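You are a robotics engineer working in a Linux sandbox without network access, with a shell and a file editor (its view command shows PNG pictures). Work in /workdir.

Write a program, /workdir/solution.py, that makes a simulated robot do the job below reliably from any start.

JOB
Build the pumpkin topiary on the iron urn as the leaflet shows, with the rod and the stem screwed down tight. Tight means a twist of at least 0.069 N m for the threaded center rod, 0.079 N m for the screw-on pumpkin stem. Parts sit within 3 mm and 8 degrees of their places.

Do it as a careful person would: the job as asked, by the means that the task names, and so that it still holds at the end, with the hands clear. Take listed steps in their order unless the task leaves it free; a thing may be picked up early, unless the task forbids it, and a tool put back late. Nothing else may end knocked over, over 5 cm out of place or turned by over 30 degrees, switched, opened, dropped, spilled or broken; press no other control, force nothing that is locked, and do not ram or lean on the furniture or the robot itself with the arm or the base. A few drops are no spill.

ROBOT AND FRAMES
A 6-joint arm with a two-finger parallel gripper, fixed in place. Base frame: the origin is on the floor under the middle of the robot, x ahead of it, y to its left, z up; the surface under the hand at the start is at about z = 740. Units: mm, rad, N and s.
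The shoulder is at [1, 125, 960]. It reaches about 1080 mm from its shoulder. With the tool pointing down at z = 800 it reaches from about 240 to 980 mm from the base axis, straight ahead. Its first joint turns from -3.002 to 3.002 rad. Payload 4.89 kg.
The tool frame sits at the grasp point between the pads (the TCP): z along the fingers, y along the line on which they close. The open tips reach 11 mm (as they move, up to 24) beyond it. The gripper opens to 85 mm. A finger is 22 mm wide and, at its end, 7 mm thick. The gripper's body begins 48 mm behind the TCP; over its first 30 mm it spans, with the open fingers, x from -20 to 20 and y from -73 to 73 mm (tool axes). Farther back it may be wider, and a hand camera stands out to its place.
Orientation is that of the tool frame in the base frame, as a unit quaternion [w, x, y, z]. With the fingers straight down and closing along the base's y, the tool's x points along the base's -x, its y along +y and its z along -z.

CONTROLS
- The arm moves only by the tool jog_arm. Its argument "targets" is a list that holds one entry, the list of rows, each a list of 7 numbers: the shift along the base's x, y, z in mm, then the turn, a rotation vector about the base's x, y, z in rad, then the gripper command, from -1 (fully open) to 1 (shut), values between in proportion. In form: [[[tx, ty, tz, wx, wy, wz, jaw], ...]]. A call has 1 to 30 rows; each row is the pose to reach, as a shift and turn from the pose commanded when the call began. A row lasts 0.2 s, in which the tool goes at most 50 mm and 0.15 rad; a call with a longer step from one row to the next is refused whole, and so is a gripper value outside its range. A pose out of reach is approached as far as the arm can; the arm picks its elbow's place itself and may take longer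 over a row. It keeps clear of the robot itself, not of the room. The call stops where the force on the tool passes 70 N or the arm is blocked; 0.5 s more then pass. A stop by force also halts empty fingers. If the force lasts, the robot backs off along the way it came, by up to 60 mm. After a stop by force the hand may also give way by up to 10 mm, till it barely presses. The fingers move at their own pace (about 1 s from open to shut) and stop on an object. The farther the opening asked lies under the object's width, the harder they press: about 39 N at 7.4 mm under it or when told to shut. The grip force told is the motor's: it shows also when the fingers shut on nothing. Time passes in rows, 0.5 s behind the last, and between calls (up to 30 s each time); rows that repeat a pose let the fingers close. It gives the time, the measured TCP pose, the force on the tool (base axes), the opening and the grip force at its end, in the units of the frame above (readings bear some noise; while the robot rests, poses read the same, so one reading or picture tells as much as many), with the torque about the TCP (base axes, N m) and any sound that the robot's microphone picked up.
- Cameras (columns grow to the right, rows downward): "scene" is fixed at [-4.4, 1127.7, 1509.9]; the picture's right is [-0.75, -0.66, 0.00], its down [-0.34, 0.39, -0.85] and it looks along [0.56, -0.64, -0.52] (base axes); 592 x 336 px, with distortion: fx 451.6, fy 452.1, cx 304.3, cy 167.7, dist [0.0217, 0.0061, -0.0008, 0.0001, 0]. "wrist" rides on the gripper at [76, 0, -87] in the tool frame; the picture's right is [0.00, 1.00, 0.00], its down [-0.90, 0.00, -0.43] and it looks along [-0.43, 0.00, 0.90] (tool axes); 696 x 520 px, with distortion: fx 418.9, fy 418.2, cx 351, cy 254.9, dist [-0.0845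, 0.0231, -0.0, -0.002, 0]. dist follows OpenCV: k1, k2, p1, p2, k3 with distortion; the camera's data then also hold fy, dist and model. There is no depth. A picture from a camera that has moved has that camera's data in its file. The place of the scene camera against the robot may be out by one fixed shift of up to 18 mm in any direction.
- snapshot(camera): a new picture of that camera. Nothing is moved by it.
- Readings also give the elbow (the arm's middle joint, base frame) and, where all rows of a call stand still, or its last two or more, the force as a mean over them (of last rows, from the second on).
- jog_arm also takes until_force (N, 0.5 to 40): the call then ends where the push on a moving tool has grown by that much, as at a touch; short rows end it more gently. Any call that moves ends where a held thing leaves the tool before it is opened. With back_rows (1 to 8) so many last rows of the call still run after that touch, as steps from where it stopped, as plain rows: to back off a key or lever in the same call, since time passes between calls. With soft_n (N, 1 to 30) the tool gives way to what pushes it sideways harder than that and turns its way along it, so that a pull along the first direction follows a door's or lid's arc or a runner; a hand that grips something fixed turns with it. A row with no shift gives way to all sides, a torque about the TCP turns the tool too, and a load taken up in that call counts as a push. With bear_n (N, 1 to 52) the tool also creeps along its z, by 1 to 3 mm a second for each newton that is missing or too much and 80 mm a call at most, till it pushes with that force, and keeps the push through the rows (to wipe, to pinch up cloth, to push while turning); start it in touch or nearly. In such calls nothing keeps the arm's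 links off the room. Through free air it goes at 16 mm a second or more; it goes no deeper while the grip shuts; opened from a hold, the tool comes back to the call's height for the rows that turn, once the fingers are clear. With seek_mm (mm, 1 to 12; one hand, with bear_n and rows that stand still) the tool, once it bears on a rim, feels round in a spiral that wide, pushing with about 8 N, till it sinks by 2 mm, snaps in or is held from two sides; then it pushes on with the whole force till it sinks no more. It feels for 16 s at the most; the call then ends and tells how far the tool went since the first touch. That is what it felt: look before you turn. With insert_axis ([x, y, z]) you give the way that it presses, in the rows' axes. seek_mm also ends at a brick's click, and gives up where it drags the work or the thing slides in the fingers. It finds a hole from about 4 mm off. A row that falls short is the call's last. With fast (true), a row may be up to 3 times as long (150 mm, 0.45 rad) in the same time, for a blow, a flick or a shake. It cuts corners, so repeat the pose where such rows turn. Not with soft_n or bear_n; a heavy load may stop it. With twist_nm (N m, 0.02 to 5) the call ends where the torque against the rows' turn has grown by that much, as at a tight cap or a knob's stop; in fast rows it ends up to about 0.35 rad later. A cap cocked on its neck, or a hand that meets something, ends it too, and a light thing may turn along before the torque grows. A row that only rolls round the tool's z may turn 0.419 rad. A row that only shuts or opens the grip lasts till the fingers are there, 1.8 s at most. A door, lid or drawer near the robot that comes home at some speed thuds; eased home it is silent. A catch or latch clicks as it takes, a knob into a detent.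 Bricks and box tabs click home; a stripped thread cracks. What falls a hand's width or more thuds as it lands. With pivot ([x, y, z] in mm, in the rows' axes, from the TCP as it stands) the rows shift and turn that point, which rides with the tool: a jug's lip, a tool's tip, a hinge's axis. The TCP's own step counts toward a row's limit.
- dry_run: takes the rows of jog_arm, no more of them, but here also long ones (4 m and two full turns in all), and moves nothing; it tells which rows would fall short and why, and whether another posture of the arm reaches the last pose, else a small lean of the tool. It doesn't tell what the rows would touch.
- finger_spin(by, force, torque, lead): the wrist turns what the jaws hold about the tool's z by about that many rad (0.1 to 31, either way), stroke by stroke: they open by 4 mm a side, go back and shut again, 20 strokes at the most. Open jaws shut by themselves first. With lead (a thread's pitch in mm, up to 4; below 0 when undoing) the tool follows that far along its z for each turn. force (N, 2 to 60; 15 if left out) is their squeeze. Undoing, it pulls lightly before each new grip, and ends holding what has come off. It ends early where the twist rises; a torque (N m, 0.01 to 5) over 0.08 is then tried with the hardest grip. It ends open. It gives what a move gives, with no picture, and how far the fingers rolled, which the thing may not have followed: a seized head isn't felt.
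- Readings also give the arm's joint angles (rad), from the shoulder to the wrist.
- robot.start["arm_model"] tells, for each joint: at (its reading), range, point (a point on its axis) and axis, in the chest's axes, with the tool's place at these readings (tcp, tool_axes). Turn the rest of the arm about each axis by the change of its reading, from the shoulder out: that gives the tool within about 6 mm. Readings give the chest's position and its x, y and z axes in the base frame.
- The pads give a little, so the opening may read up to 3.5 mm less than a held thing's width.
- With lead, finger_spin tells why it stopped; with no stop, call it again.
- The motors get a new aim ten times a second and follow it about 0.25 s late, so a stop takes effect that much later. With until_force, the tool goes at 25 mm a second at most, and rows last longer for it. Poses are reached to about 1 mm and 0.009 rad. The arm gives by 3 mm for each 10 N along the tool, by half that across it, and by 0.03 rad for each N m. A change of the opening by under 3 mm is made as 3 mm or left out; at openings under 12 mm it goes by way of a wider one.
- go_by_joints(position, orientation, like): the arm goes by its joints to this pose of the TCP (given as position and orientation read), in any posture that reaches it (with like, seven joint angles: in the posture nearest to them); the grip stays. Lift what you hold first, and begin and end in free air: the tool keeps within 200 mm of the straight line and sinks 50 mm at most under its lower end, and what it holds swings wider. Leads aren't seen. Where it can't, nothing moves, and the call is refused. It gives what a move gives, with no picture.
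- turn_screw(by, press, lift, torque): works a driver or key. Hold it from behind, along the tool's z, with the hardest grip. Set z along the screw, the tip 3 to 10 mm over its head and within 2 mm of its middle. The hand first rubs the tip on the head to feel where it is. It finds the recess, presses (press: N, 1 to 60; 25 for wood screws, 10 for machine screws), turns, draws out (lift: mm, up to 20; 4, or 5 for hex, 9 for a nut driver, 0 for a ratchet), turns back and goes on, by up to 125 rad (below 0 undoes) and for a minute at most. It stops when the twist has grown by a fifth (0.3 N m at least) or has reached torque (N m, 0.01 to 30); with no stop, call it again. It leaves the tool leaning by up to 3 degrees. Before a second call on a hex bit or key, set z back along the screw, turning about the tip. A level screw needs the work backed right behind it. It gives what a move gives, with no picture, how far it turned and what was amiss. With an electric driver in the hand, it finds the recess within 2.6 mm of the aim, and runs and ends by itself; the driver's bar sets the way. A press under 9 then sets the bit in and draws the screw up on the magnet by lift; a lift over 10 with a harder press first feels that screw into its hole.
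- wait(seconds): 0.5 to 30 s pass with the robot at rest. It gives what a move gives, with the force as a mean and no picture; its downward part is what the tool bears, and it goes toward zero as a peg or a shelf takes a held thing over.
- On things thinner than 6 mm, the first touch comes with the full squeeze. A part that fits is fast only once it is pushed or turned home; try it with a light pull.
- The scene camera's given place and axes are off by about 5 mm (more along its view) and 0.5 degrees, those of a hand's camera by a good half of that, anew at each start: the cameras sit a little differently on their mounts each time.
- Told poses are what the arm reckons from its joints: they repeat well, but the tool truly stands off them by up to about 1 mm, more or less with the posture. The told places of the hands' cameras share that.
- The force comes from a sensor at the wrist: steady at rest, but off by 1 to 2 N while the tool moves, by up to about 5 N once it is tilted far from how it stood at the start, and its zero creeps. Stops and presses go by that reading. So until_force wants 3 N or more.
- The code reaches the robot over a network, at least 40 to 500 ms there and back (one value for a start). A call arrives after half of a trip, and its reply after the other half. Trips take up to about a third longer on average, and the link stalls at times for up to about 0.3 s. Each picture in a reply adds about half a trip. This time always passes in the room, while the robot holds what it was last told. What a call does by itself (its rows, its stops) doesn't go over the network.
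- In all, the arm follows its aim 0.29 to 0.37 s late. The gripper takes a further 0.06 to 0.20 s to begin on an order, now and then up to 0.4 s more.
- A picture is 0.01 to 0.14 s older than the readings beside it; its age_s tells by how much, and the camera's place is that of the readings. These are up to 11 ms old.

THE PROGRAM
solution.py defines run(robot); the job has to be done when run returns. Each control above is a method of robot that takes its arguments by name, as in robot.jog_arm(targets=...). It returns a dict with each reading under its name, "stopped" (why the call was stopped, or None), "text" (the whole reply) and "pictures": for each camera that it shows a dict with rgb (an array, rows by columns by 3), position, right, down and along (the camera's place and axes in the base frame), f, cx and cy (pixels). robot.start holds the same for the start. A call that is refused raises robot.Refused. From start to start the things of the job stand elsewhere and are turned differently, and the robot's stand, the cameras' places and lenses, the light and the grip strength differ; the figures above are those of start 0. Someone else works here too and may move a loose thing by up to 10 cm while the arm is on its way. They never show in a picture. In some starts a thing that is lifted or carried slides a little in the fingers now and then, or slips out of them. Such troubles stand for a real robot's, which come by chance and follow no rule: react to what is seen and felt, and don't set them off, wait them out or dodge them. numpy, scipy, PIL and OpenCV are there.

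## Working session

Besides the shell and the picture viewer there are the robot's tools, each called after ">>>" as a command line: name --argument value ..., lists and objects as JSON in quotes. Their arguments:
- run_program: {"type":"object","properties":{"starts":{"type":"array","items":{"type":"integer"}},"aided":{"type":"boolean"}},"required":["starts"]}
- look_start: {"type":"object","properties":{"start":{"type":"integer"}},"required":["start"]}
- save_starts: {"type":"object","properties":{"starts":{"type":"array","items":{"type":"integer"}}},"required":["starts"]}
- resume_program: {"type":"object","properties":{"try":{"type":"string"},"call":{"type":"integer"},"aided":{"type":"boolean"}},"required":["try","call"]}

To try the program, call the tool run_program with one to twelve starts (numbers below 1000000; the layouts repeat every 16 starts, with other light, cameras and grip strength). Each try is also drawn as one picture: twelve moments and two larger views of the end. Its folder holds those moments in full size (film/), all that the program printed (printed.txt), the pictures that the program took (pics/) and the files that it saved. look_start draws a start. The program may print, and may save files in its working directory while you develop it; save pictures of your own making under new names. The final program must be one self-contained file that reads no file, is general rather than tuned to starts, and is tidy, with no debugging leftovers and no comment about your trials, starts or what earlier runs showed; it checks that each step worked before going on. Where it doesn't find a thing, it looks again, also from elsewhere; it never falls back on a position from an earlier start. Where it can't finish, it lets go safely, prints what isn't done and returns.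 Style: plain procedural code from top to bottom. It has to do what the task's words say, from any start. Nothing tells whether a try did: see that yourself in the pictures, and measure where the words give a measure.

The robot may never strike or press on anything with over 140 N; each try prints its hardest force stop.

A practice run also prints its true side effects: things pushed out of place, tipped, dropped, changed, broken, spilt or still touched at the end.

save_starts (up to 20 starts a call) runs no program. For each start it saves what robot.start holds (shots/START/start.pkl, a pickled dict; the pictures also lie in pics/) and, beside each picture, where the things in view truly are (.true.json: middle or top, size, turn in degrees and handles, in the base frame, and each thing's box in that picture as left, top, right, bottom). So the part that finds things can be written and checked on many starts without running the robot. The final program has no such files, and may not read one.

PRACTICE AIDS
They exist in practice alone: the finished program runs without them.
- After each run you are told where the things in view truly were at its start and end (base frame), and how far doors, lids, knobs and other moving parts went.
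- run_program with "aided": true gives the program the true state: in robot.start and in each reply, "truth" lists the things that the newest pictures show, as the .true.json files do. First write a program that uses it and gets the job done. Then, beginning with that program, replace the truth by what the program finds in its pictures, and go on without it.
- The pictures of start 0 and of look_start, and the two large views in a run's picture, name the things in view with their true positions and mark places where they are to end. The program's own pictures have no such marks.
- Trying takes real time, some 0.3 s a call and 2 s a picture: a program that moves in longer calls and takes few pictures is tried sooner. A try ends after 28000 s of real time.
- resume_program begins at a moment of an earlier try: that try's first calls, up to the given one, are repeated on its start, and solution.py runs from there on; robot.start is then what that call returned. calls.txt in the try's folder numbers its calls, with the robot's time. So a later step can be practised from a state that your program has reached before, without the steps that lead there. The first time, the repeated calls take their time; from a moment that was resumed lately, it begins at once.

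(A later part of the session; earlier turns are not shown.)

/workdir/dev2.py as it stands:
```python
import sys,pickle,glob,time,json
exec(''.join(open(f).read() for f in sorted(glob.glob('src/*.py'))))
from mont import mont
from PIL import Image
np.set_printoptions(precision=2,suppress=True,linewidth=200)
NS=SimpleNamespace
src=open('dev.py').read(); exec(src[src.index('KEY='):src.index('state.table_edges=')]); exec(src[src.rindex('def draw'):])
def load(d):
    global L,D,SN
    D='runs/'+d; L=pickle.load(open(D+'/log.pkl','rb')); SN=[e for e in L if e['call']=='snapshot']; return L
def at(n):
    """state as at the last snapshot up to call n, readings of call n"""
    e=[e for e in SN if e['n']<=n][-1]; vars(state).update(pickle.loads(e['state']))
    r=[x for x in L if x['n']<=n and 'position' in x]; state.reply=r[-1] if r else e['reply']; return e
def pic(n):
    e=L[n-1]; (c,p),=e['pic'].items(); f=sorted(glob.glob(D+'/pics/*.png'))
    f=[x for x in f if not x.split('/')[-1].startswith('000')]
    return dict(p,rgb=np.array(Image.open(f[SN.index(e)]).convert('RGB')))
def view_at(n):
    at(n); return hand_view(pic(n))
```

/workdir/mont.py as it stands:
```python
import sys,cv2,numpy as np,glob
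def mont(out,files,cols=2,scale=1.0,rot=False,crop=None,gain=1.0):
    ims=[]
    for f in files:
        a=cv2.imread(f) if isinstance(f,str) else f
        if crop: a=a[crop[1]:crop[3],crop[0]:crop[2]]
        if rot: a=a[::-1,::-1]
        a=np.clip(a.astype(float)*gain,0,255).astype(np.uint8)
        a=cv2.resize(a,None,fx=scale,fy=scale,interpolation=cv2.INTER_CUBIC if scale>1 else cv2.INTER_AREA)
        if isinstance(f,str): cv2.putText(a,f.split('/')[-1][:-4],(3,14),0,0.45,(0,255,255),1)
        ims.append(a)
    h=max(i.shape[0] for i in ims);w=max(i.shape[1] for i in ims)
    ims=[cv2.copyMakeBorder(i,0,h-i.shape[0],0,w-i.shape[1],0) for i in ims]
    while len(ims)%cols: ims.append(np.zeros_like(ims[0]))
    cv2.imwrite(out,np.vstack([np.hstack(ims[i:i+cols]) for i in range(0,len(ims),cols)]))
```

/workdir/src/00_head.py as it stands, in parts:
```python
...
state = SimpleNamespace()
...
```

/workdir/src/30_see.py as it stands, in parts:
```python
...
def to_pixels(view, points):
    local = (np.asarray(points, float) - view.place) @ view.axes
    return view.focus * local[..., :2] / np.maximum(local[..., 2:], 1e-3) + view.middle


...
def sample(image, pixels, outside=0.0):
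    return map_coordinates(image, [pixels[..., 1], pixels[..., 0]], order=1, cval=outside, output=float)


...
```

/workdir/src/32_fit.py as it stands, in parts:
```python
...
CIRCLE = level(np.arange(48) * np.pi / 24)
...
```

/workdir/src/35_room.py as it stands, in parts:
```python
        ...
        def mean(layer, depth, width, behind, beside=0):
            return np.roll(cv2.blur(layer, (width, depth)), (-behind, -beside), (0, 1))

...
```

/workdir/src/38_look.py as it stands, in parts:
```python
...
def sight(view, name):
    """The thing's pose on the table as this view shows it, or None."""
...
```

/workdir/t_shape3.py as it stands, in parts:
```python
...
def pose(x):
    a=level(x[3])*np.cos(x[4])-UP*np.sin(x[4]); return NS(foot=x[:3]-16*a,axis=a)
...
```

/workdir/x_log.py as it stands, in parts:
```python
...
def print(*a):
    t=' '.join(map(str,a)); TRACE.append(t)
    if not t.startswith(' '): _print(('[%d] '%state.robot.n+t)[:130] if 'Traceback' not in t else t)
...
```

```bash
cd /workdir && cat > t2.py <<'E'
exec(open('dev2.py').read())
ims=[]
for d in ('026_start4','026_start21','026_start38'):
    load(d); print(d,[(e['n'],e['stack'][-2]) for e in SN])
    print([l[:260] for l in open(D+'/trace.txt') if 'dropped' in l or 'raised' in l])
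load('026_start21')
ns=[e['n'] for e in SN if e['stack'][-2]=='views']
for n in ns[:16]:
    v=view_at(n); name='green' if n<57 else 'red'
    p=state.things[name]; d=np.linalg.norm(p.foot-v.place)
    u=to_pixels(v,p.foot).astype(int); s=int(38*420/d)
    c=np.clip(v.rgb[max(u[1]-s,0):u[1]+s,max(u[0]-s,0):u[0]+s,::-1]*1.5,0,255).astype(np.uint8)
    ims.append(cv2.resize(c,(330,330),interpolation=cv2.INTER_CUBIC))
mont('v/a.png',ims,4)
E
python3 t2.py
```

```text
026_start4 [(1, 'survey'), (4, 'search'), (6, 'search'), (9, 'search'), (11, 'search'), (14, 'calibrate'), (17, 'calibrate'), (19, 'calibrate'), (22, 'calibrate'), (24, 'calibrate'), (26, 'calibrate'), (28, 'views'), (30, 'views'), (32, 'views'), (35, 'views'), (39, 'take'), (51, 'drop'), (53, 'views'), (55, 'views'), (57, 'views'), (60, 'views'), (63, 'views'), (65, 'views'), (69, 'views'), (72, 'views'), (76, 'take'), (88, 'drop'), (90, 'views'), (92, 'views'), (94, 'views'), (97, 'views'), (102, 'take'), (114, 'drop'), (116, 'views'), (118, 'views'), (120, 'views'), (123, 'views'), (127, 'take'), (139, 'drop'), (140, 'run'), (142, 'views'), (144, 'views'), (146, 'views'), (149, 'views')]
["dropped green [400. 220. 740.] {'name': 'green leaf collar', 'centre': [406.0, 208.0, 744.0], 'size': [58.0, 58.0, 9.0], 'yaw': 116.0, 'tilt': 180, 'foot_top_z': [740.0, 749.0]}\n", 'dropped red [490. 130. 740.] None\n', 'dropped white [400. 310. 740.] None\n', 'dropped rod [445. 445. 740.] None\n']
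026_start21 [(1, 'survey'), (4, 'search'), (6, 'search'), (8, 'calibrate'), (11, 'calibrate'), (13, 'calibrate'), (16, 'calibrate'), (18, 'calibrate'), (20, 'calibrate'), (22, 'views'), (24, 'views'), (26, 'views'), (29, 'views'), (33, 'take'), (45, 'drop'), (47, 'views'), (49, 'views'), (51, 'views'), (54, 'views'), (57, 'views'), (59, 'views'), (61, 'views'), (64, 'views'), (68, 'take'), (80, 'drop'), (82, 'views'), (84, 'views'), (86, 'views'), (89, 'views'), (93, 'take'), (104, 'drop'), (106, 'views'), (108, 'views'), (110, 'views'), (113, 'views'), (117, 'take'), (130, 'drop'), (131, 'run'), (133, 'views'), (135, 'views'), (137, 'views'), (140, 'views')]
["dropped green [535. 265. 740.] {'name': 'green leaf collar', 'centre': [523.0, 272.0, 744.0], 'size': [58.0, 58.0, 9.0], 'yaw': 122.0, 'tilt': 180, 'foot_top_z': [740.0, 749.0]}\n", "dropped red [580. 175. 740.] {'name': 'red leaf collar', 'centre': [592.0, 161.0, 744.0], 'size': [52.0, 52.0, 9.0], 'yaw': 16.0, 'tilt': 180, 'foot_top_z': [740.0, 749.0]}\n", "dropped white [625. 265. 740.] {'name': 'medium white stacking pumpkin', 'centre': [621.0, 269.0, 765.0], 'size': [50.0, 50.0, 38.0], 'yaw': 61.0, 'tilt': 90, 'foot_top_z': [733.0, 797.0]}\n", "dropped rod [580. 445. 740.] {'name': 'threaded center rod', 'centre': [586.0, 476.0, 746.0], 'size': [12.0, 12.0, 141.0], 'yaw': 171.0, 'tilt': 90, 'foot_top_z': [738.0, 754.0]}\n"]
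026_start38 [(1, 'survey'), (4, 'search'), (6, 'search'), (9, 'search'), (11, 'calibrate'), (14, 'calibrate'), (16, 'calibrate'), (19, 'calibrate'), (21, 'calibrate'), (25, 'calibrate'), (28, 'calibrate'), (30, 'calibrate'), (33, 'calibrate'), (35, 'calibrate'), (37, 'calibrate'), (39, 'views'), (41, 'views'), (44, 'views'), (47, 'views'), (51, 'take'), (54, 'take'), (66, 'drop'), (68, 'views'), (70, 'views'), (72, 'views'), (75, 'views'), (77, 'views'), (79, 'views'), (81, 'views'), (84, 'views'), (89, 'take'), (101, 'drop'), (103, 'views'), (105, 'views'), (107, 'views'), (110, 'views'), (114, 'take'), (126, 'drop'), (128, 'views'), (130, 'views'), (132, 'views'), (135, 'views'), (139, 'take'), (151, 'drop'), (152, 'run'), (154, 'views'), (156, 'views'), (158, 'views'), (161, 'views')]
['dropped green [490. 265. 740.] None\n', 'dropped red [535. 355. 740.] None\n', 'dropped white [580. 175. 740.] None\n', 'dropped rod [535.  40. 740.] None\n']
```

View /workdir/v/a.png

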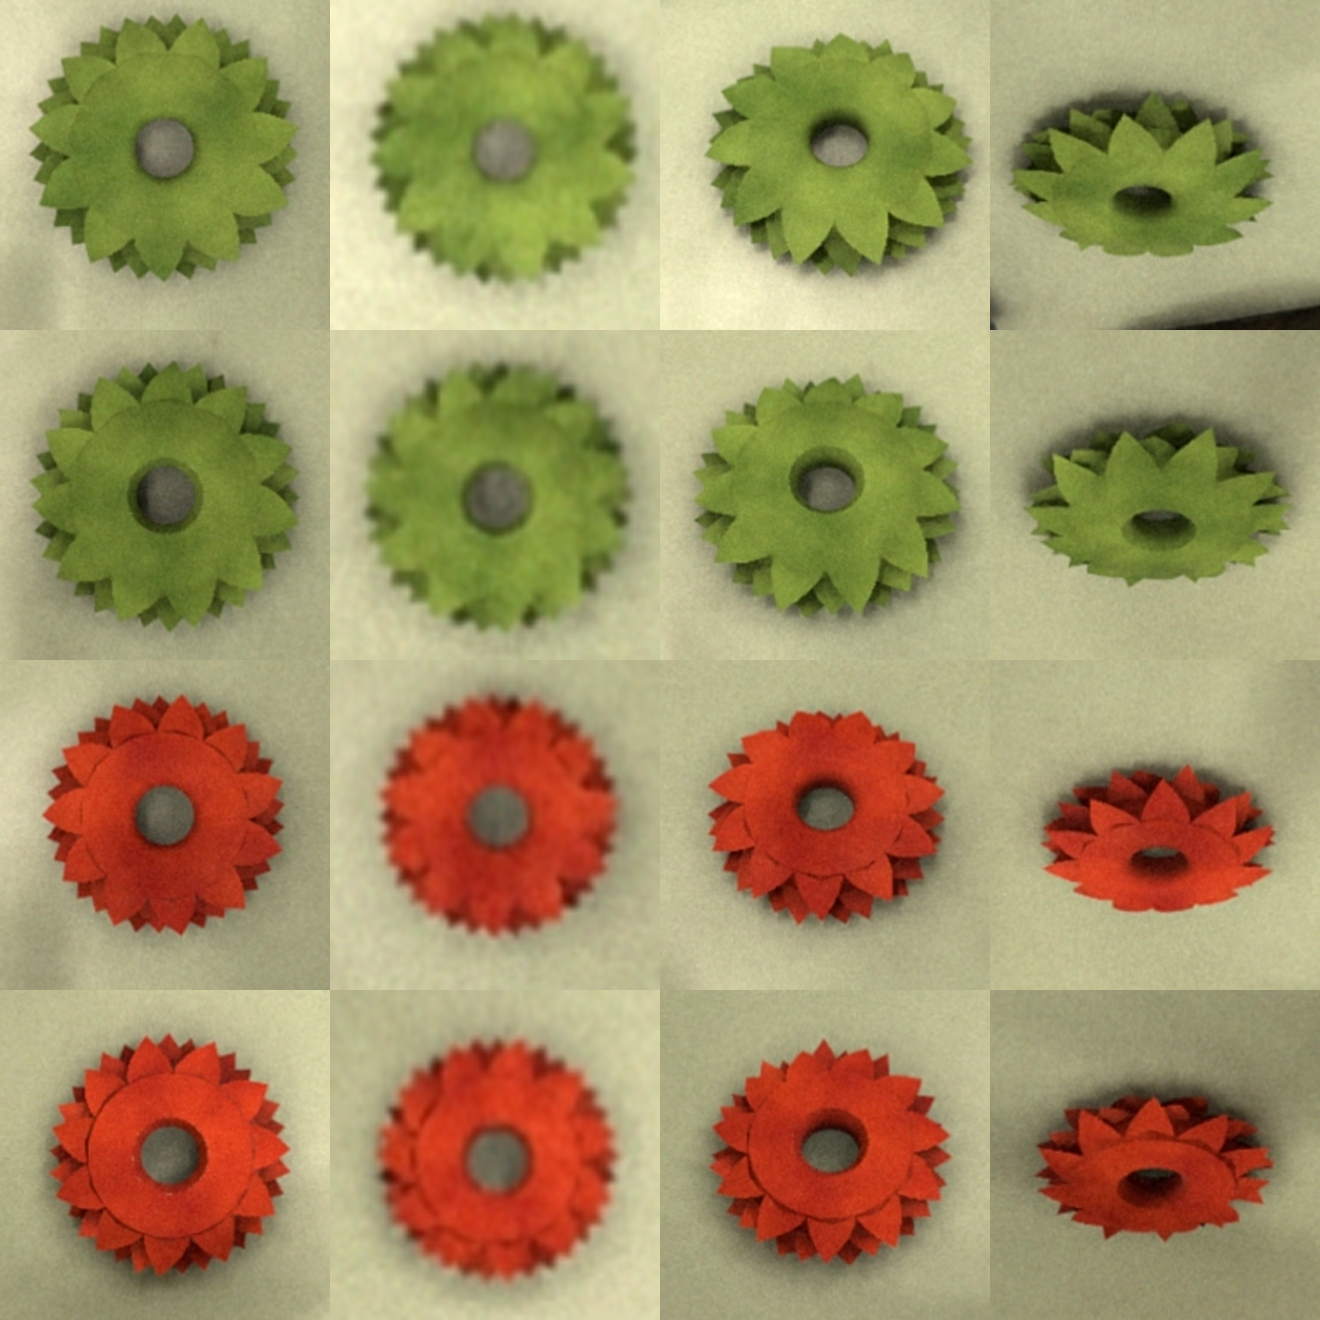

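```bash
cd /workdir && cat > t2.py <<'E'
exec(open('dev2.py').read())
ims=[]
for d,ns in (('026_start4',(139,142,146,149)),('026_start21',(130,133,137,140)),('026_start38',(151,154,158,161))):
    load(d); ims+=[pic(n)['rgb'][...,::-1].copy() for n in ns]
mont('v/a.png',ims,4,0.6,gain=1.3)
E
python3 t2.py
```

```text
(no output)
```

View /workdir/v/a.png

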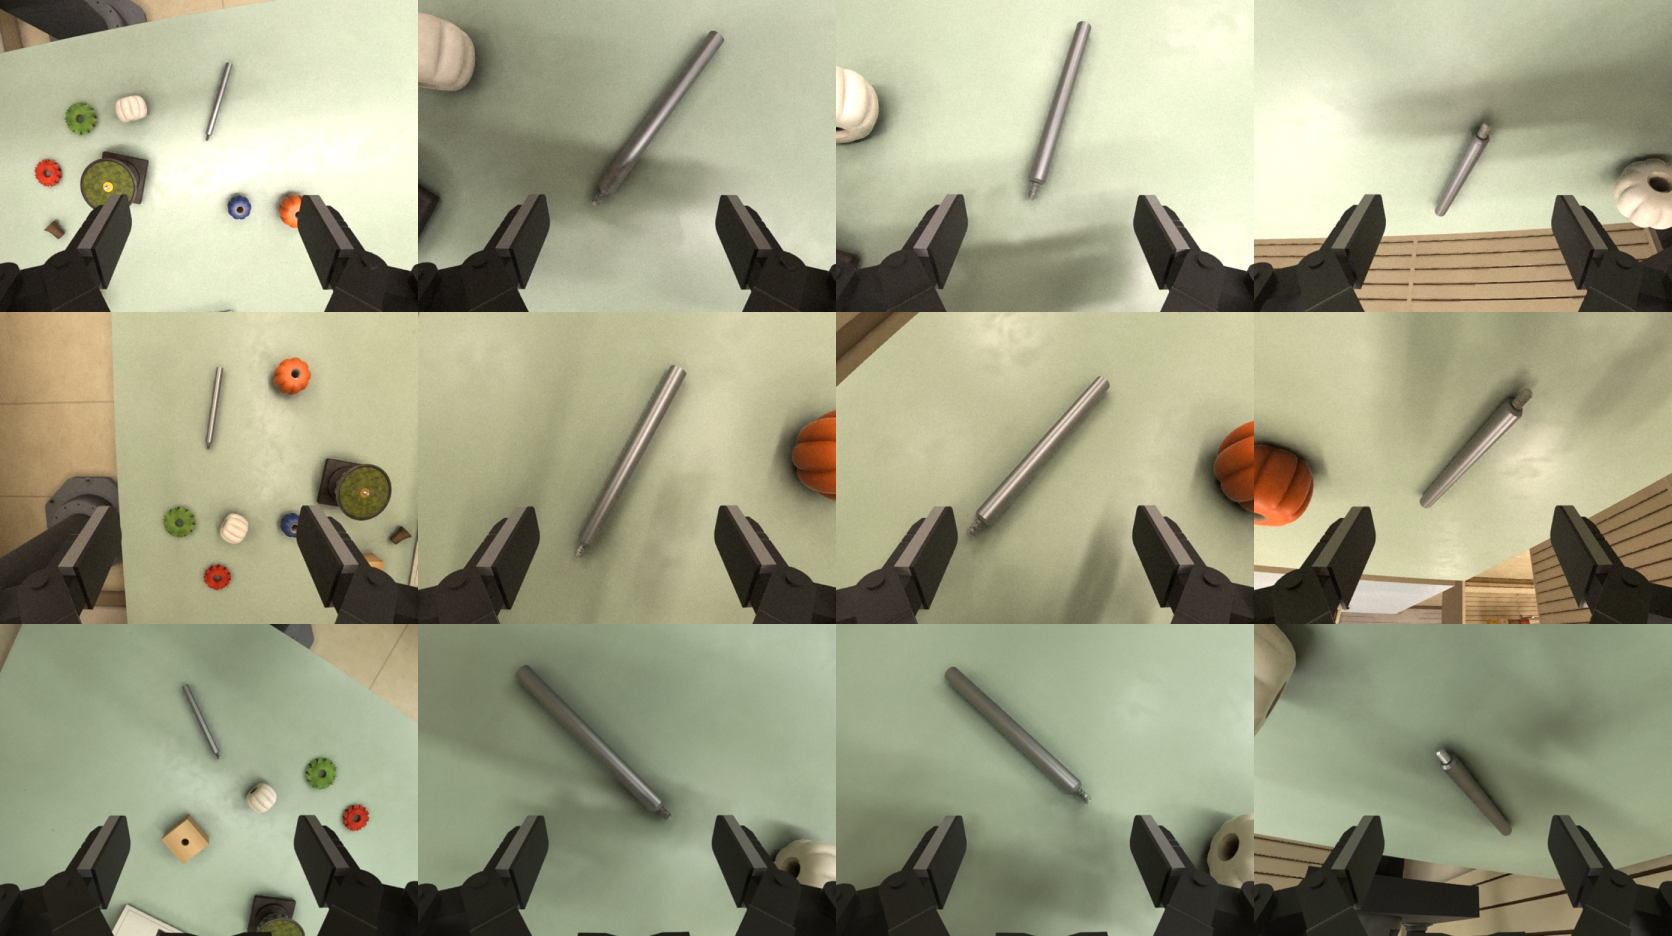

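```bash
cd /workdir && grep -n -B12 -A14 'setback' runs/021_start7/trace.txt | cut -c1-170 | head -70; echo ======; grep -n -A22 "carry_over ('\(rod\|stem\)" runs/021_start9/trace.txt | cut -c1-170 | head -70
```

```text
1-  [6] t10 search (['urn', 'holder', 'rod', 'stem', 'orange', 'green', 'white', 'red', 'blue'], ([802.2 , 380.83, 740.  ]))
2-  [6] t10 survey {'urn': [650.0, 196.0, 740.0], 'holder': [805.0, 193.0, 740.0], 'orange': [815.0, 337.0, 740.0], 'green': [642.0, 379.0, 740.0], 'white': [823.0, 575.0
3-  [20] t30 calibrate (([  -2.46,  -30.69, -104.94,   -0.53,   -0.05,    0.63]), ([647.21, 196.63, 740.  ]), 'err [0.21 0.63 0.  ] tilt 0')
4-      [27] t43 stopped in row 4: the held thing left the tool [803.0, 190.4, 919.9] F [0.3, 0.0, -0.3] T 0.0
5-  [27] take raised Setback('the center rod did not come up')
6-  [27] mount raised Setback('the center rod did not come up')
7:setback: the center rod did not come up
8-  [33] t52 search (['rod'], ([802.6, 190.3, 740. ]))
9-  [40] t63 take ('rod', True, 'h-70 t0', 11.9, (([  0.06,  -0.  , 115.3 ]), ([ 0.,  0., -1.])))
10-  [42] t65 find_urn ((1.0), ([646.82, 196.93, 740.  ]), 'err [-0.18  0.93  0.  ] tilt 0')
11-  [42] t65 check_hold ((0.7), ([-0.52, -0.02,  0.52]), ([ 0.01, -0.  , -1.  ]), 'err [-0.67  0.78 -0.42] tilt 0')
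12-  [44] t66 check_hold ((0.5), ([-0.57, -0.06,  1.06]), ([ 0.,  0., -1.]), 'err [ 0.01  0.33 -1.06] tilt 0')
13-  [45] t69 carry_over ('rod', 'h-75 t0')
14-      [47] t73 stopped in row 9: TOUCH [647.3, 196.8, 933.2] F [-0.1, -0.1, 0.2] T 0.02
15-      [48] t74 stopped in row 4: TOUCH [647.4, 196.9, 933.2] F [-0.4, 0.0, -0.5] T 0.01
16-     foot over seat [0.63 0.03 4.74]
17-  [52] t80 choose_stroke [350.   0. 330.]
18-  [55] t86 find_urn ((0.5), ([646.63, 196.77, 740.  ]), 'err [-0.37  0.77  0.  ] tilt 0')
19-      [107] t261 stopped in row 10: the torque grew by the amount asked [646.4, 196.9, 928.0] F [0.2, 0.2, 0.4] T -0.06
20-  [114] t269 creep ((37.7), 0.0, (0.12))
21-  [116] t272 mount ('rod', (37.89279835279152), '==========')
--
32-  [138] t312 mount ('orange', (37.89279835279152), '==========')
33-  [145] t324 take ('green', True, 'h-95 t41', 57.1, (([-13.07,  -0.  ,  20.32]), ([ 0.66,  0.  , -0.75])))
34-  [147] t326 find_urn ((0.9), ([646.72, 197.18, 740.  ]), 'err [0.72 0.18 0.  ] tilt 0')
35-  [147] t326 check_hold ((1.3), ([-0.68,  0.01,  1.06]), ([ 0.66, -0.  , -0.75]), 'err [ 0.28  0.18 -1.67] tilt 11')
36-  [149] t328 check_hold ((0.1), ([-0.58, -0.01,  0.96]), ([ 0.66,  0.  , -0.75]), 'err [ 0.13 -0.43 -1.41] tilt 0')
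37-  [150] t330 carry_over ('green', 'h-130 t41')
38-      [152] t336 stopped in row 9: TOUCH [649.0, 199.8, 925.8] F [0.0, -0.4, -1.0] T 0.01
39-      [153] t337 stopped in row 4: TOUCH [649.1, 199.8, 918.5] F [0.3, -0.6, -0.4] T -0.04
40-      [154] t339 stopped in row 4: TOUCH [649.0, 200.0, 908.2] F [-0.6, -0.9, -0.5] T 0.01
41-      [155] t340 stopped in row 4: TOUCH [649.0, 200.1, 900.6] F [-1.8, -2.2, -1.8] T -0.02
42-      [156] t342 stopped in row 4: TOUCH [648.8, 199.8, 892.8] F [-0.4, -0.8, -0.5] T 0.04
43-  [158] mount raised Setback('the green collar did not go down the rod onto its seat')
44:setback: the green collar did not go down the rod onto its seat
45-      [163] t360 stopped in row 13: TOUCH [716.4, 313.7, 764.3] F [0.3, -0.5, 0.8] T 0.01
46-     foot over seat [  68.6   112.96 -116.71]
47-  [165] t363 put_down h-105 t41
48-  [172] t373 take ('green', True, 'h-105 t41', 56.8, (([-12.12,   0.  ,  20.06]), ([ 0.65,  0.  , -0.76])))
49-  [174] t375 find_urn ((0.7), ([646.56, 197.52, 740.  ]), 'err [0.56 0.52 0.  ] tilt 0')
50-  [174] t375 check_hold ((1.5), ([-0.46, -0.02,  1.43]), ([ 0.65,  0.  , -0.76]), 'err [-0.87 -0.13 -0.98] tilt 11')
51-  [176] t377 check_hold ((0.3), ([-0.32, -0.07,  1.22]), ([ 0.65,  0.  , -0.76]), 'err [-0.63  0.2  -1.34] tilt 0')
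52-  [177] t379 carry_over ('green', 'h-145 t41')
53-      [179] t384 stopped in row 5: TOUCH [650.4, 199.6, 942.0] F [-0.6, -0.1, -0.9] T 0.06
54-      [180] t387 stopped in row 8: TOUCH [650.2, 199.7, 913.0] F [-0.9, -0.1, -0.3] T 0.03
55-      [182] t390 stopped in row 4: TOUCH [650.3, 199.7, 885.7] F [-0.2, -0.3, -0.1] T 0.04
56-     foot over seat [ 0.16 -0.38  5.44]
57-  [185] t393 find_urn ((1.3), ([646.4 , 196.87, 740.  ]), 'err [ 0.4  -0.13  0.  ] tilt 0')
58-  [185] t393 mount ('green', (37.89279835279152), '==========')
--
68-  [205] t428 mount ('white', (37.89279835279152), '==========')
69-  [213] t443 take ('red', True, 'h95 t41', 51.2, (([-13.05,  -0.  ,  21.65]), ([ 0.66, -0.  , -0.75])))
70-  [215] t446 find_urn ((1.1), ([646.95, 196.67, 740.  ]), 'err [ 0.95 -0.33  0.  ] tilt 0')
71-  [215] t446 check_hold ((0.7), ([ 0.22, -0.1 ,  0.66]), ([ 0.66,  0.  , -0.75]), 'err [-0.4   0.58 -0.71] tilt 11')
72-  [217] t448 check_hold ((0.2), ([ 0.07, -0.18,  0.8 ]), ([ 0.66,  0.  , -0.75]), 'err [-1.2   0.1  -0.66] tilt 0')
73-  [218] t450 carry_over ('red', 'h-175 t41')
74-      [219] t453 stopped in row 13: TOUCH [651.8, 196.9, 965.4] F [-0.1, -0.2, -0.1] T 0.04
75-      [220] t454 stopped in row 3: TOUCH [652.0, 197.0, 965.6] F [0.1, -0.3, 0.3] T 0.03
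76-      [221] t455 stopped in row 3: TOUCH [650.6, 196.7, 963.6] F [-2.4, -0.6, 0.7] T 0.11
77-      [222] t457 stopped in row 3: TOUCH [650.5, 197.0, 963.5] F [-2.1, -1.1, 0.7] T 0.1
78-      [223] t458 stopped in row 3: TOUCH [650.5, 197.0, 963.4] F [-2.5, -0.7, 1.1] T 0.1
79-  [224] mount raised Setback('the red collar did not go down the rod onto its seat')
80:setback: the red collar did not go down the rod onto its seat
81-      [229] t473 stopped in row 13: TOUCH [719.9, 86.6, 765.1] F [-0.1, 0.1, 0.6] T 0.05
82-     foot over seat [  68.21 -111.6  -163.35]
83-  [231] t476 put_down h-165 t41
84-  [238] t486 take ('red', True, 'h-165 t41', 50.8, (([-12.99,  -0.  ,  21.87]), ([ 0.66,  0.  , -0.75])))
85-  [240] t488 find_urn ((0.6), ([647.21, 196.83, 740.  ]), 'err [ 1.21 -0.17  0.  ] tilt 0')
86-  [240] t488 check_hold ((1.0), ([-0.47, -0.22,  0.91]), ([ 0.66,  0.  , -0.75]), 'err [-0.17 -0.13 -1.58] tilt 17')
87-  [242] t489 check_hold ((0.2), ([-0.33, -0.19,  0.77]), ([ 0.66,  0.  , -0.75]), 'err [-0.71 -0.43 -0.3 ] tilt 0')
======
8:  [32] t50 carry_over ('rod', 'h5 t10')
9-      [34] t54 stopped in row 8: TOUCH [752.1, 549.1, 933.9] F [1.3, -1.7, -1.3] T -0.02
10-      [37] t60 stopped in row 9: TOUCH [754.5, 549.8, 935.8] F [-0.2, 0.2, 0.0] T -0.02
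11-      [40] t66 stopped in row 9: TOUCH [753.0, 552.2, 935.9] F [0.1, 0.9, 0.5] T -0.02
12-      [43] t72 stopped in row 9: TOUCH [750.1, 552.1, 935.8] F [-0.1, 0.5, -0.2] T -0.02
13-      [46] t78 stopped in row 10: TOUCH [748.6, 549.3, 935.8] F [0.2, 0.5, -0.2] T -0.04
14-      [49] t84 stopped in row 8: TOUCH [750.8, 547.3, 935.8] F [0.0, -0.4, 0.1] T 0.0
15-      [52] t90 stopped in row 9: TOUCH [753.4, 546.7, 935.9] F [0.1, 0.5, -0.2] T -0.04
16-  [54] mount raised Setback('the center rod did not take the thread')
17-setback: the center rod did not take the thread
18-  [56] put_down raised Setback('no room to put the center rod down')
19-setback: no room to put the center rod down
20-  [58] t98 find_urn ((0.3), ([754.23, 549.55, 740.  ]), 'err [-0.77  0.55  0.  ] tilt 0')
21-  [58] t98 check_hold ((0.8), ([-0.53,  0.06, -0.2 ]), ([ 0.19,  0.  , -0.98]), 'err [-0.39  0.2   0.21] tilt 1')
22-  [60] t100 check_hold ((0.6), ([-0.75,  0.03,  0.4 ]), ([ 0.19,  0.  , -0.98]), 'err [-0.69  0.31 -0.76] tilt 1')
23:  [61] t102 carry_over ('rod', 'h5 t11')
24-      [63] t106 stopped in row 9: TOUCH [752.0, 548.9, 934.0] F [0.3, -0.5, 0.0] T -0.03
25-      [64] t108 stopped in row 6: TOUCH [751.9, 549.2, 934.1] F [-0.7, 0.2, -0.2] T -0.03
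26-     foot over seat [ 0.3  -0.55  5.71]
27-  [68] t114 choose_stroke [300.  -6. 190.]
28-  [70] t117 find_urn ((0.4), ([754.42, 549.6 , 740.  ]), 'err [-0.58  0.6   0.  ] tilt 0')
29-      [140] t318 stopped in row 4: the torque grew by the amount asked [753.2, 550.2, 928.0] F [-2.9, 0.3, 0.0] T -0.09
30-  [150] t328 creep ((37.67), 0.03, (0.12000000000000001))
31-  [152] t331 mount ('rod', (37.98632268664919), '==========')
32-  [161] t350 take ('orange', True, 'h70 t35', 57.2, (([-13.18,   0.  ,  24.96]), ([ 0.58,  0.  , -0.82])))
33-      [165] t363 stopped in row 13: TOUCH [672.9, 442.8, 768.3] F [1.8, 1.3, 0.6] T 0.23
34-     foot over seat [ -84.48 -105.05  -71.72]
35-  [167] t366 put_down h150 t35
36-  [174] t376 take ('orange', True, 'h150 t57', 57.2, (([-18.56,   0.  ,  19.34]), ([ 0.84,  0.  , -0.54])))
37-  [176] t379 find_urn ((2.3), ([753.87, 548.57, 740.  ]), 'err [-0.13  0.57  0.  ] tilt 0')
38-  [176] t379 check_hold ((0.6), ([-0.15,  0.31,  0.54]), ([ 0.83, -0.  , -0.55]), 'err [ 0.04  0.58 -0.98] tilt 27')
39-  [178] t381 check_hold ((0.3), ([-0.09,  0.42,  0.82]), ([ 0.83, -0.  , -0.56]), 'err [-0.27  0.74 -0.88] tilt 0')
40-  [179] t383 carry_over ('orange', 'h85 t56')
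41-      [183] t396 stopped in row 10: TOUCH [753.5, 542.3, 838.4] F [1.9, 1.9, 0.0] T 0.2
42-     foot over seat [ 0.52  0.09 -0.3 ]
43-  [186] t399 find_urn ((0.6), ([753.73, 548.83, 740.  ]), 'err [-0.27  0.83  0.  ] tilt 0')
44-  [186] t399 mount ('orange', (37.98632268664919), '==========')
45-  [193] t410 take ('green', True, 'h95 t41', 57.2, (([-12.67,  -0.  ,  20.51]), ([ 0.65,  0.  , -0.76])))
--
86:  [275] t557 carry_over ('stem', 'h0 t55')
87-      [277] t562 stopped in row 12: TOUCH [734.2, 548.6, 982.7] F [-0.9, 0.3, 1.5] T -0.15
88-      [278] t563 stopped in row 5: TOUCH [734.6, 548.8, 983.2] F [-1.1, 1.0, -0.1] T -0.21
89-     foot over seat [ 0.62 -1.06  6.97]
90-  [282] t569 choose_stroke [285. -12. 150.]
91-  [284] t572 find_urn ((0.5), ([753.22, 548.89, 740.  ]), 'err [-0.78  0.89  0.  ] tilt 0')
92-      [312] t646 stopped in row 5: the torque grew by the amount asked [752.1, 549.7, 984.8] F [0.7, 0.1, -0.5] T -0.04
93-  [320] t658 creep ((13.9), 0.03, (0.013333333333333336))
94-      [347] t721 stopped in row 3: the torque grew by the amount asked [753.6, 546.7, 984.1] F [0.8, 0.5, -0.7] T 0.01
95-  [353] t728 creep ((24.5), 0.03, (0.003333333333333334))
96-      [381] t803 stopped in row 15: the torque grew by the amount asked [752.0, 549.9, 982.1] F [0.9, -1.2, -0.5] T -0.03
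97-  [407] t830 creep ((37.4), 0.03, (0.10000000000000002))
98-  [412] t836 creep ((38.28), 0.0, (0.13333333333333333))
99-  [414] t839 mount ('stem', (38.38958795993744), '==========')
```

```bash
cd /workdir && cat > t3.py <<'E'
exec(open('dev2.py').read())
def prof(view,pose):
    shifts=np.array([(x,y,9) for x in np.arange(-1.5,1.6,0.3) for y in np.arange(-1.5,1.6,0.3)])
    rad=np.arange(6.0,11.1,0.4)
    g=view.rgb.max(-1)
    b=sample(g,to_pixels(view,pose.foot+shifts[:,None,None]+rad[:,None,None]*CIRCLE))
    r=b/b[:,-2:].mean(1,keepdims=True)
    sc=np.minimum(r[:,4],1).mean(-1); i=np.argmax(sc)
    return sc[i],shifts[i,:2],np.minimum(r[i],1).mean(-1)
for d in ('026_start4','026_start21','026_start38'):
    load(d); drops=[e['n'] for e in SN if e['stack'][-2]=='drop']
    for e in SN:
        n=e['n']
        if e['stack'][-2] not in('views','take'): continue
        v=view_at(n)
        for name,k in (('green',0),('red',1)):
            p=sight(v,name)
            if p is None: continue
            dist=np.linalg.norm(p.foot-v.place); steep=(v.place-p.foot)[2]/dist
            if dist<230 and steep>0.7: print(d,n,name,'FLIP' if n>drops[k] else 'up  ','%.0f %.2f'%(dist,steep),'%.2f %s %s'%prof(v,p))
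out=[]
for d in sorted(glob.glob('runs/021*')):
    load(d[5:])
    for e in SN:
        if e['stack'][-2]!='take': continue
        v=view_at(e['n'])
        for name in ('green','red'):
            p=name not in state.mounted and sight(v,name)
            if not p: continue
            dist=np.linalg.norm(p.foot-v.place); steep=(v.place-p.foot)[2]/dist
            if dist<190 and steep>0.7: out.append((round(dist),round(steep,2),round(prof(v,p)[0],2)))
print([tuple(map(float,o)) for o in out])
E
python3 t3.py
```

```text
026_start4 28 green up   176 1.00 0.83 [-1.5 -1.5] [0.71 0.75 0.78 0.81 0.83 0.84 0.85 0.88 0.91 0.94 0.97 0.99 1.  ]
026_start4 32 green up   177 0.90 0.87 [-0.9  0.9] [0.67 0.72 0.77 0.82 0.87 0.9  0.93 0.95 0.97 0.98 0.99 1.   1.  ]
026_start4 39 green up   199 0.98 0.89 [-1.5  1.5] [0.8  0.83 0.85 0.88 0.89 0.91 0.93 0.94 0.95 0.96 0.98 0.99 1.  ]
026_start4 53 green FLIP 176 1.00 0.78 [ 1.5 -1.5] [0.67 0.7  0.74 0.76 0.78 0.79 0.81 0.83 0.86 0.88 0.93 0.98 1.  ]
026_start4 57 green FLIP 176 0.90 0.83 [ 1.5 -1.5] [0.68 0.72 0.77 0.8  0.83 0.86 0.88 0.89 0.9  0.92 0.96 0.99 1.  ]
026_start4 63 red up   177 1.00 0.88 [-0.6  1.5] [0.75 0.78 0.82 0.85 0.88 0.9  0.92 0.95 0.97 0.98 0.99 1.   1.  ]
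026_start4 69 red up   174 0.92 0.87 [0.  0.6] [0.56 0.62 0.69 0.78 0.87 0.92 0.95 0.97 0.99 0.99 0.99 1.   1.  ]
026_start4 76 red up   198 0.99 0.89 [ 0.  -1.5] [0.78 0.81 0.85 0.87 0.89 0.89 0.9  0.93 0.96 0.98 0.99 1.   1.  ]
026_start4 90 red FLIP 176 1.00 0.81 [1.5 1.5] [0.62 0.67 0.73 0.78 0.81 0.84 0.87 0.9  0.93 0.96 0.98 1.   1.  ]
026_start4 94 red FLIP 176 0.90 0.80 [1.5 0.3] [0.51 0.56 0.64 0.72 0.8  0.86 0.9  0.93 0.95 0.98 0.99 1.   1.  ]
026_start4 116 green FLIP 219 0.89 0.84 [-1.5 -1.5] [0.77 0.79 0.81 0.83 0.84 0.85 0.86 0.88 0.89 0.91 0.94 0.98 1.  ]
026_start21 22 green up   168 1.00 0.88 [ 1.5 -1.5] [0.85 0.86 0.88 0.88 0.88 0.88 0.88 0.89 0.92 0.95 0.98 0.99 1.  ]
026_start21 26 green up   169 0.90 0.90 [ 1.5 -1.2] [0.76 0.8  0.84 0.88 0.9  0.92 0.93 0.93 0.94 0.96 0.98 0.99 1.  ]
026_start21 33 green up   191 0.98 0.93 [ 1.5 -1.2] [0.87 0.9  0.92 0.93 0.93 0.93 0.91 0.91 0.93 0.96 0.98 0.99 1.  ]
026_start21 47 green FLIP 168 1.00 0.80 [ 1.5 -1.5] [0.67 0.71 0.74 0.77 0.8  0.82 0.84 0.86 0.89 0.92 0.95 0.99 1.  ]
026_start21 51 green FLIP 167 0.90 0.83 [ 1.5 -1.5] [0.69 0.73 0.76 0.8  0.83 0.85 0.87 0.88 0.9  0.92 0.95 0.99 1.  ]
026_start21 57 red up   168 1.00 0.86 [0.  0.6] [0.52 0.58 0.68 0.78 0.86 0.92 0.96 0.98 0.99 0.99 0.99 1.   1.  ]
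026_start21 61 red up   168 0.90 0.87 [0.  0.9] [0.52 0.6  0.7  0.8  0.87 0.92 0.95 0.97 0.98 0.99 0.99 1.   1.  ]
026_start21 68 red up   190 0.99 0.85 [0.3 0.3] [0.48 0.56 0.67 0.77 0.85 0.91 0.95 0.97 0.98 0.99 0.99 1.   1.  ]
026_start21 82 red FLIP 168 1.00 0.80 [-0.6  1.5] [0.5  0.54 0.61 0.71 0.8  0.86 0.91 0.94 0.97 0.99 0.99 1.   1.  ]
026_start21 86 red FLIP 167 0.90 0.80 [1.5 1.2] [0.48 0.55 0.64 0.73 0.8  0.84 0.88 0.91 0.94 0.96 0.98 1.   1.  ]
026_start21 106 green FLIP 210 0.89 0.79 [-1.5  1.5] [0.52 0.59 0.67 0.73 0.79 0.83 0.87 0.91 0.94 0.96 0.98 0.99 1.  ]
026_start21 106 red FLIP 217 0.87 nan [-1.5 -1.5] [nan nan nan nan nan nan nan nan nan nan nan nan nan]
026_start21 110 green FLIP 209 0.82 0.80 [-1.5 -1.5] [0.69 0.72 0.75 0.78 0.8  0.83 0.85 0.87 0.9  0.92 0.95 0.98 1.  ]
026_start38 39 green up   177 1.00 0.87 [0.  0.9] [0.49 0.6  0.7  0.8  0.87 0.92 0.95 0.97 0.97 0.98 0.99 1.   1.  ]
026_start38 44 green up   174 0.91 0.87 [-0.3  0.9] [0.63 0.69 0.75 0.81 0.87 0.92 0.95 0.96 0.98 0.98 0.99 1.   1.  ]
026_start38 51 green up   198 0.98 0.92 [1.5 1.5] [0.83 0.86 0.88 0.91 0.92 0.93 0.94 0.94 0.94 0.96 0.98 1.   1.  ]
026_start38 54 green up   199 0.98 0.92 [1.5 1.5] [0.82 0.85 0.88 0.9  0.92 0.93 0.94 0.94 0.94 0.96 0.98 0.99 1.  ]
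026_start38 68 green FLIP 177 1.00 0.83 [1.5 1.5] [0.67 0.72 0.77 0.8  0.83 0.85 0.87 0.89 0.92 0.95 0.97 0.99 1.  ]
026_start38 72 green FLIP 177 0.90 0.81 [-1.5  1.5] [0.61 0.66 0.72 0.77 0.81 0.84 0.86 0.9  0.92 0.95 0.97 0.99 1.  ]
026_start38 77 red up   176 1.00 0.86 [0.  0.3] [0.68 0.66 0.68 0.77 0.86 0.93 0.96 0.98 0.99 0.99 0.99 1.   1.  ]
026_start38 81 red up   176 0.94 0.87 [-0.3  0.6] [0.59 0.63 0.69 0.79 0.87 0.93 0.96 0.97 0.98 0.99 0.99 1.   1.  ]
026_start38 89 red up   200 0.98 0.86 [-0.6  0.3] [0.61 0.61 0.68 0.78 0.86 0.92 0.95 0.97 0.99 0.99 0.99 1.   1.  ]
026_start38 103 green FLIP 209 0.84 0.86 [-1.5 -1.5] [0.76 0.79 0.82 0.84 0.86 0.88 0.9  0.92 0.93 0.95 0.96 0.98 1.  ]
026_start38 103 red FLIP 176 1.00 0.81 [1.5 1.5] [0.64 0.69 0.74 0.78 0.81 0.84 0.86 0.89 0.92 0.95 0.97 0.99 1.  ]
026_start38 107 red FLIP 176 0.90 0.80 [-0.3  1.5] [0.5  0.56 0.64 0.73 0.8  0.85 0.89 0.92 0.95 0.98 0.99 1.   1.  ]
026_start38 132 green FLIP 217 0.83 0.79 [-1.5  1.5] [0.56 0.62 0.69 0.74 0.79 0.82 0.86 0.89 0.93 0.96 0.98 1.   1.  ]
[]/workdir/t3.py:7: RuntimeWarning: divide by zero encountered in divide
  r=b/b[:,-2:].mean(1,keepdims=True)
/workdir/t3.py:7: RuntimeWarning: invalid value encountered in divide
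  r=b/b[:,-2:].mean(1,keepdims=True)
```

```bash
cd /workdir && cat > t3.py <<'E'
exec(open('dev2.py').read())
ims=[]
def prof(view,pose):
    shifts=np.array([(x,y,9) for x in np.arange(-2,2.1,0.25) for y in np.arange(-2,2.1,0.25)])
    rad=np.arange(6.2,9.9,0.4)
    g=np.log(view.rgb.sum(-1)+10)
    f=lambda r: sample(g,to_pixels(view,pose.foot+shifts[:,None,None]+r[:,None,None]*CIRCLE))
    d=f(rad+0.4)-f(rad-0.4)
    xy=np.stack(np.meshgrid(*[np.arange(-12,12,0.2)]*2,[9]),-1)[:,:,0]+pose.foot
    im=sample(view.rgb.max(-1),to_pixels(view,xy)); ims.append(cv2.cvtColor(np.clip(im/np.percentile(im,80)*200,0,255).astype(np.uint8),cv2.COLOR_GRAY2BGR))
    return (100*np.percentile(d,30,axis=-1).max(0)).round().astype(int)
for d in ('026_start4','026_start21','026_start38'):
    load(d); drops=[e['n'] for e in SN if e['stack'][-2]=='drop']
    for e in SN:
        n=e['n']
        if e['stack'][-2] not in('views','take'): continue
        v=view_at(n)
        for name,k in (('green',0),('red',1)):
            p=sight(v,name)
            if p is None: continue
            dist=np.linalg.norm(p.foot-v.place); steep=(v.place-p.foot)[2]/dist
            if dist<205 and steep>0.7: print(d,n,name,'FLIP' if n>drops[k] else 'up  ','%.0f %.2f'%(dist,steep),prof(v,p)); cv2.putText(ims[-1],'F' if n>drops[k] else 'u',(2,14),0,0.5,(0,0,255),2)
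mont('v/a.png',ims,8,1.3)
E
python3 t3.py
```

```text
026_start4 28 green up   176 1.00 [ 5 16 15 15 14 11  6  4  4  4]
026_start4 32 green up   177 0.90 [ 5  8  9 11  9  6  3  3  2  2]
026_start4 39 green up   199 0.98 [ 1  1  9 12 11  7  4  3  2  2]
026_start4 53 green FLIP 176 1.00 [-1  2  6 12 17 27 16  3  2  2]
026_start4 57 green FLIP 176 0.90 [16 26 22 15 13 21 12  2  2  2]
026_start4 63 red up   177 1.00 [-2 -2 -3 13 11  7  3  2  2  1]
026_start4 69 red up   174 0.92 [ 1 14 17 15 12  8  4  3  2  2]
026_start4 76 red up   198 0.99 [ 0 -1  9 15 13  8  4  3  2  2]
026_start4 90 red FLIP 176 1.00 [-1 -1  1  9 16 20  9  2  2  1]
026_start4 94 red FLIP 176 0.90 [ 5 15 15 12  9 13 11  2  2  1]
026_start21 22 green up   168 1.00 [-1 -1 12 14 11  8  4  3  2  1]
026_start21 26 green up   169 0.90 [ 8 13 15 15 11  7  4  3  3  2]
026_start21 33 green up   191 0.98 [ 0  0 16 16 13  9  5  4  3  2]
026_start21 47 green FLIP 168 1.00 [ 0  3  7 15 15 24 14  3  3  2]
026_start21 51 green FLIP 167 0.90 [12 25 21 14 11 23 16  2  2  2]
026_start21 57 red up   168 1.00 [ 0  1 10 14 12  7  4  3  3  2]
026_start21 61 red up   168 0.90 [ 9 18 17 14 12  7  4  3  2  2]
026_start21 68 red up   190 0.99 [ 2  2 13 15 13  8  4  3  2  2]
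026_start21 82 red FLIP 168 1.00 [ 0  1  4 10 15 19 10  3  2  2]
026_start21 86 red FLIP 167 0.90 [ 7 16 14 11 10 14 11  3  2  2]
026_start38 39 green up   177 1.00 [33 31 18 14  9  6  4  4  3  2]
026_start38 44 green up   174 0.91 [ 3  6 10 11  9  6  4  2  2  2]
026_start38 51 green up   198 0.98 [ 0  1 10 13 10  8  4  2  2  2]
026_start38 54 green up   199 0.98 [ 1  1  9 11 11  8  4  2  2  2]
026_start38 68 green FLIP 177 1.00 [-1 -1  2  9 15 20 13  1  1  1]
026_start38 72 green FLIP 177 0.90 [ 6 11 15 12 13 20 14  2  1  1]
026_start38 77 red up   176 1.00 [-3 -3 -2 14 13  7  4  2  2  2]
026_start38 81 red up   176 0.94 [ 1  9 15 15 11  7  4  2  2  2]
026_start38 89 red up   200 0.98 [ 1  0 11 13 11  8  4  2  2  2]
026_start38 103 red FLIP 176 1.00 [-2 -1 -2  8 18 21  9  2  1  1]
026_start38 107 red FLIP 176 0.90 [ 2 18 18 12 10 19 14  3  2  1]
```

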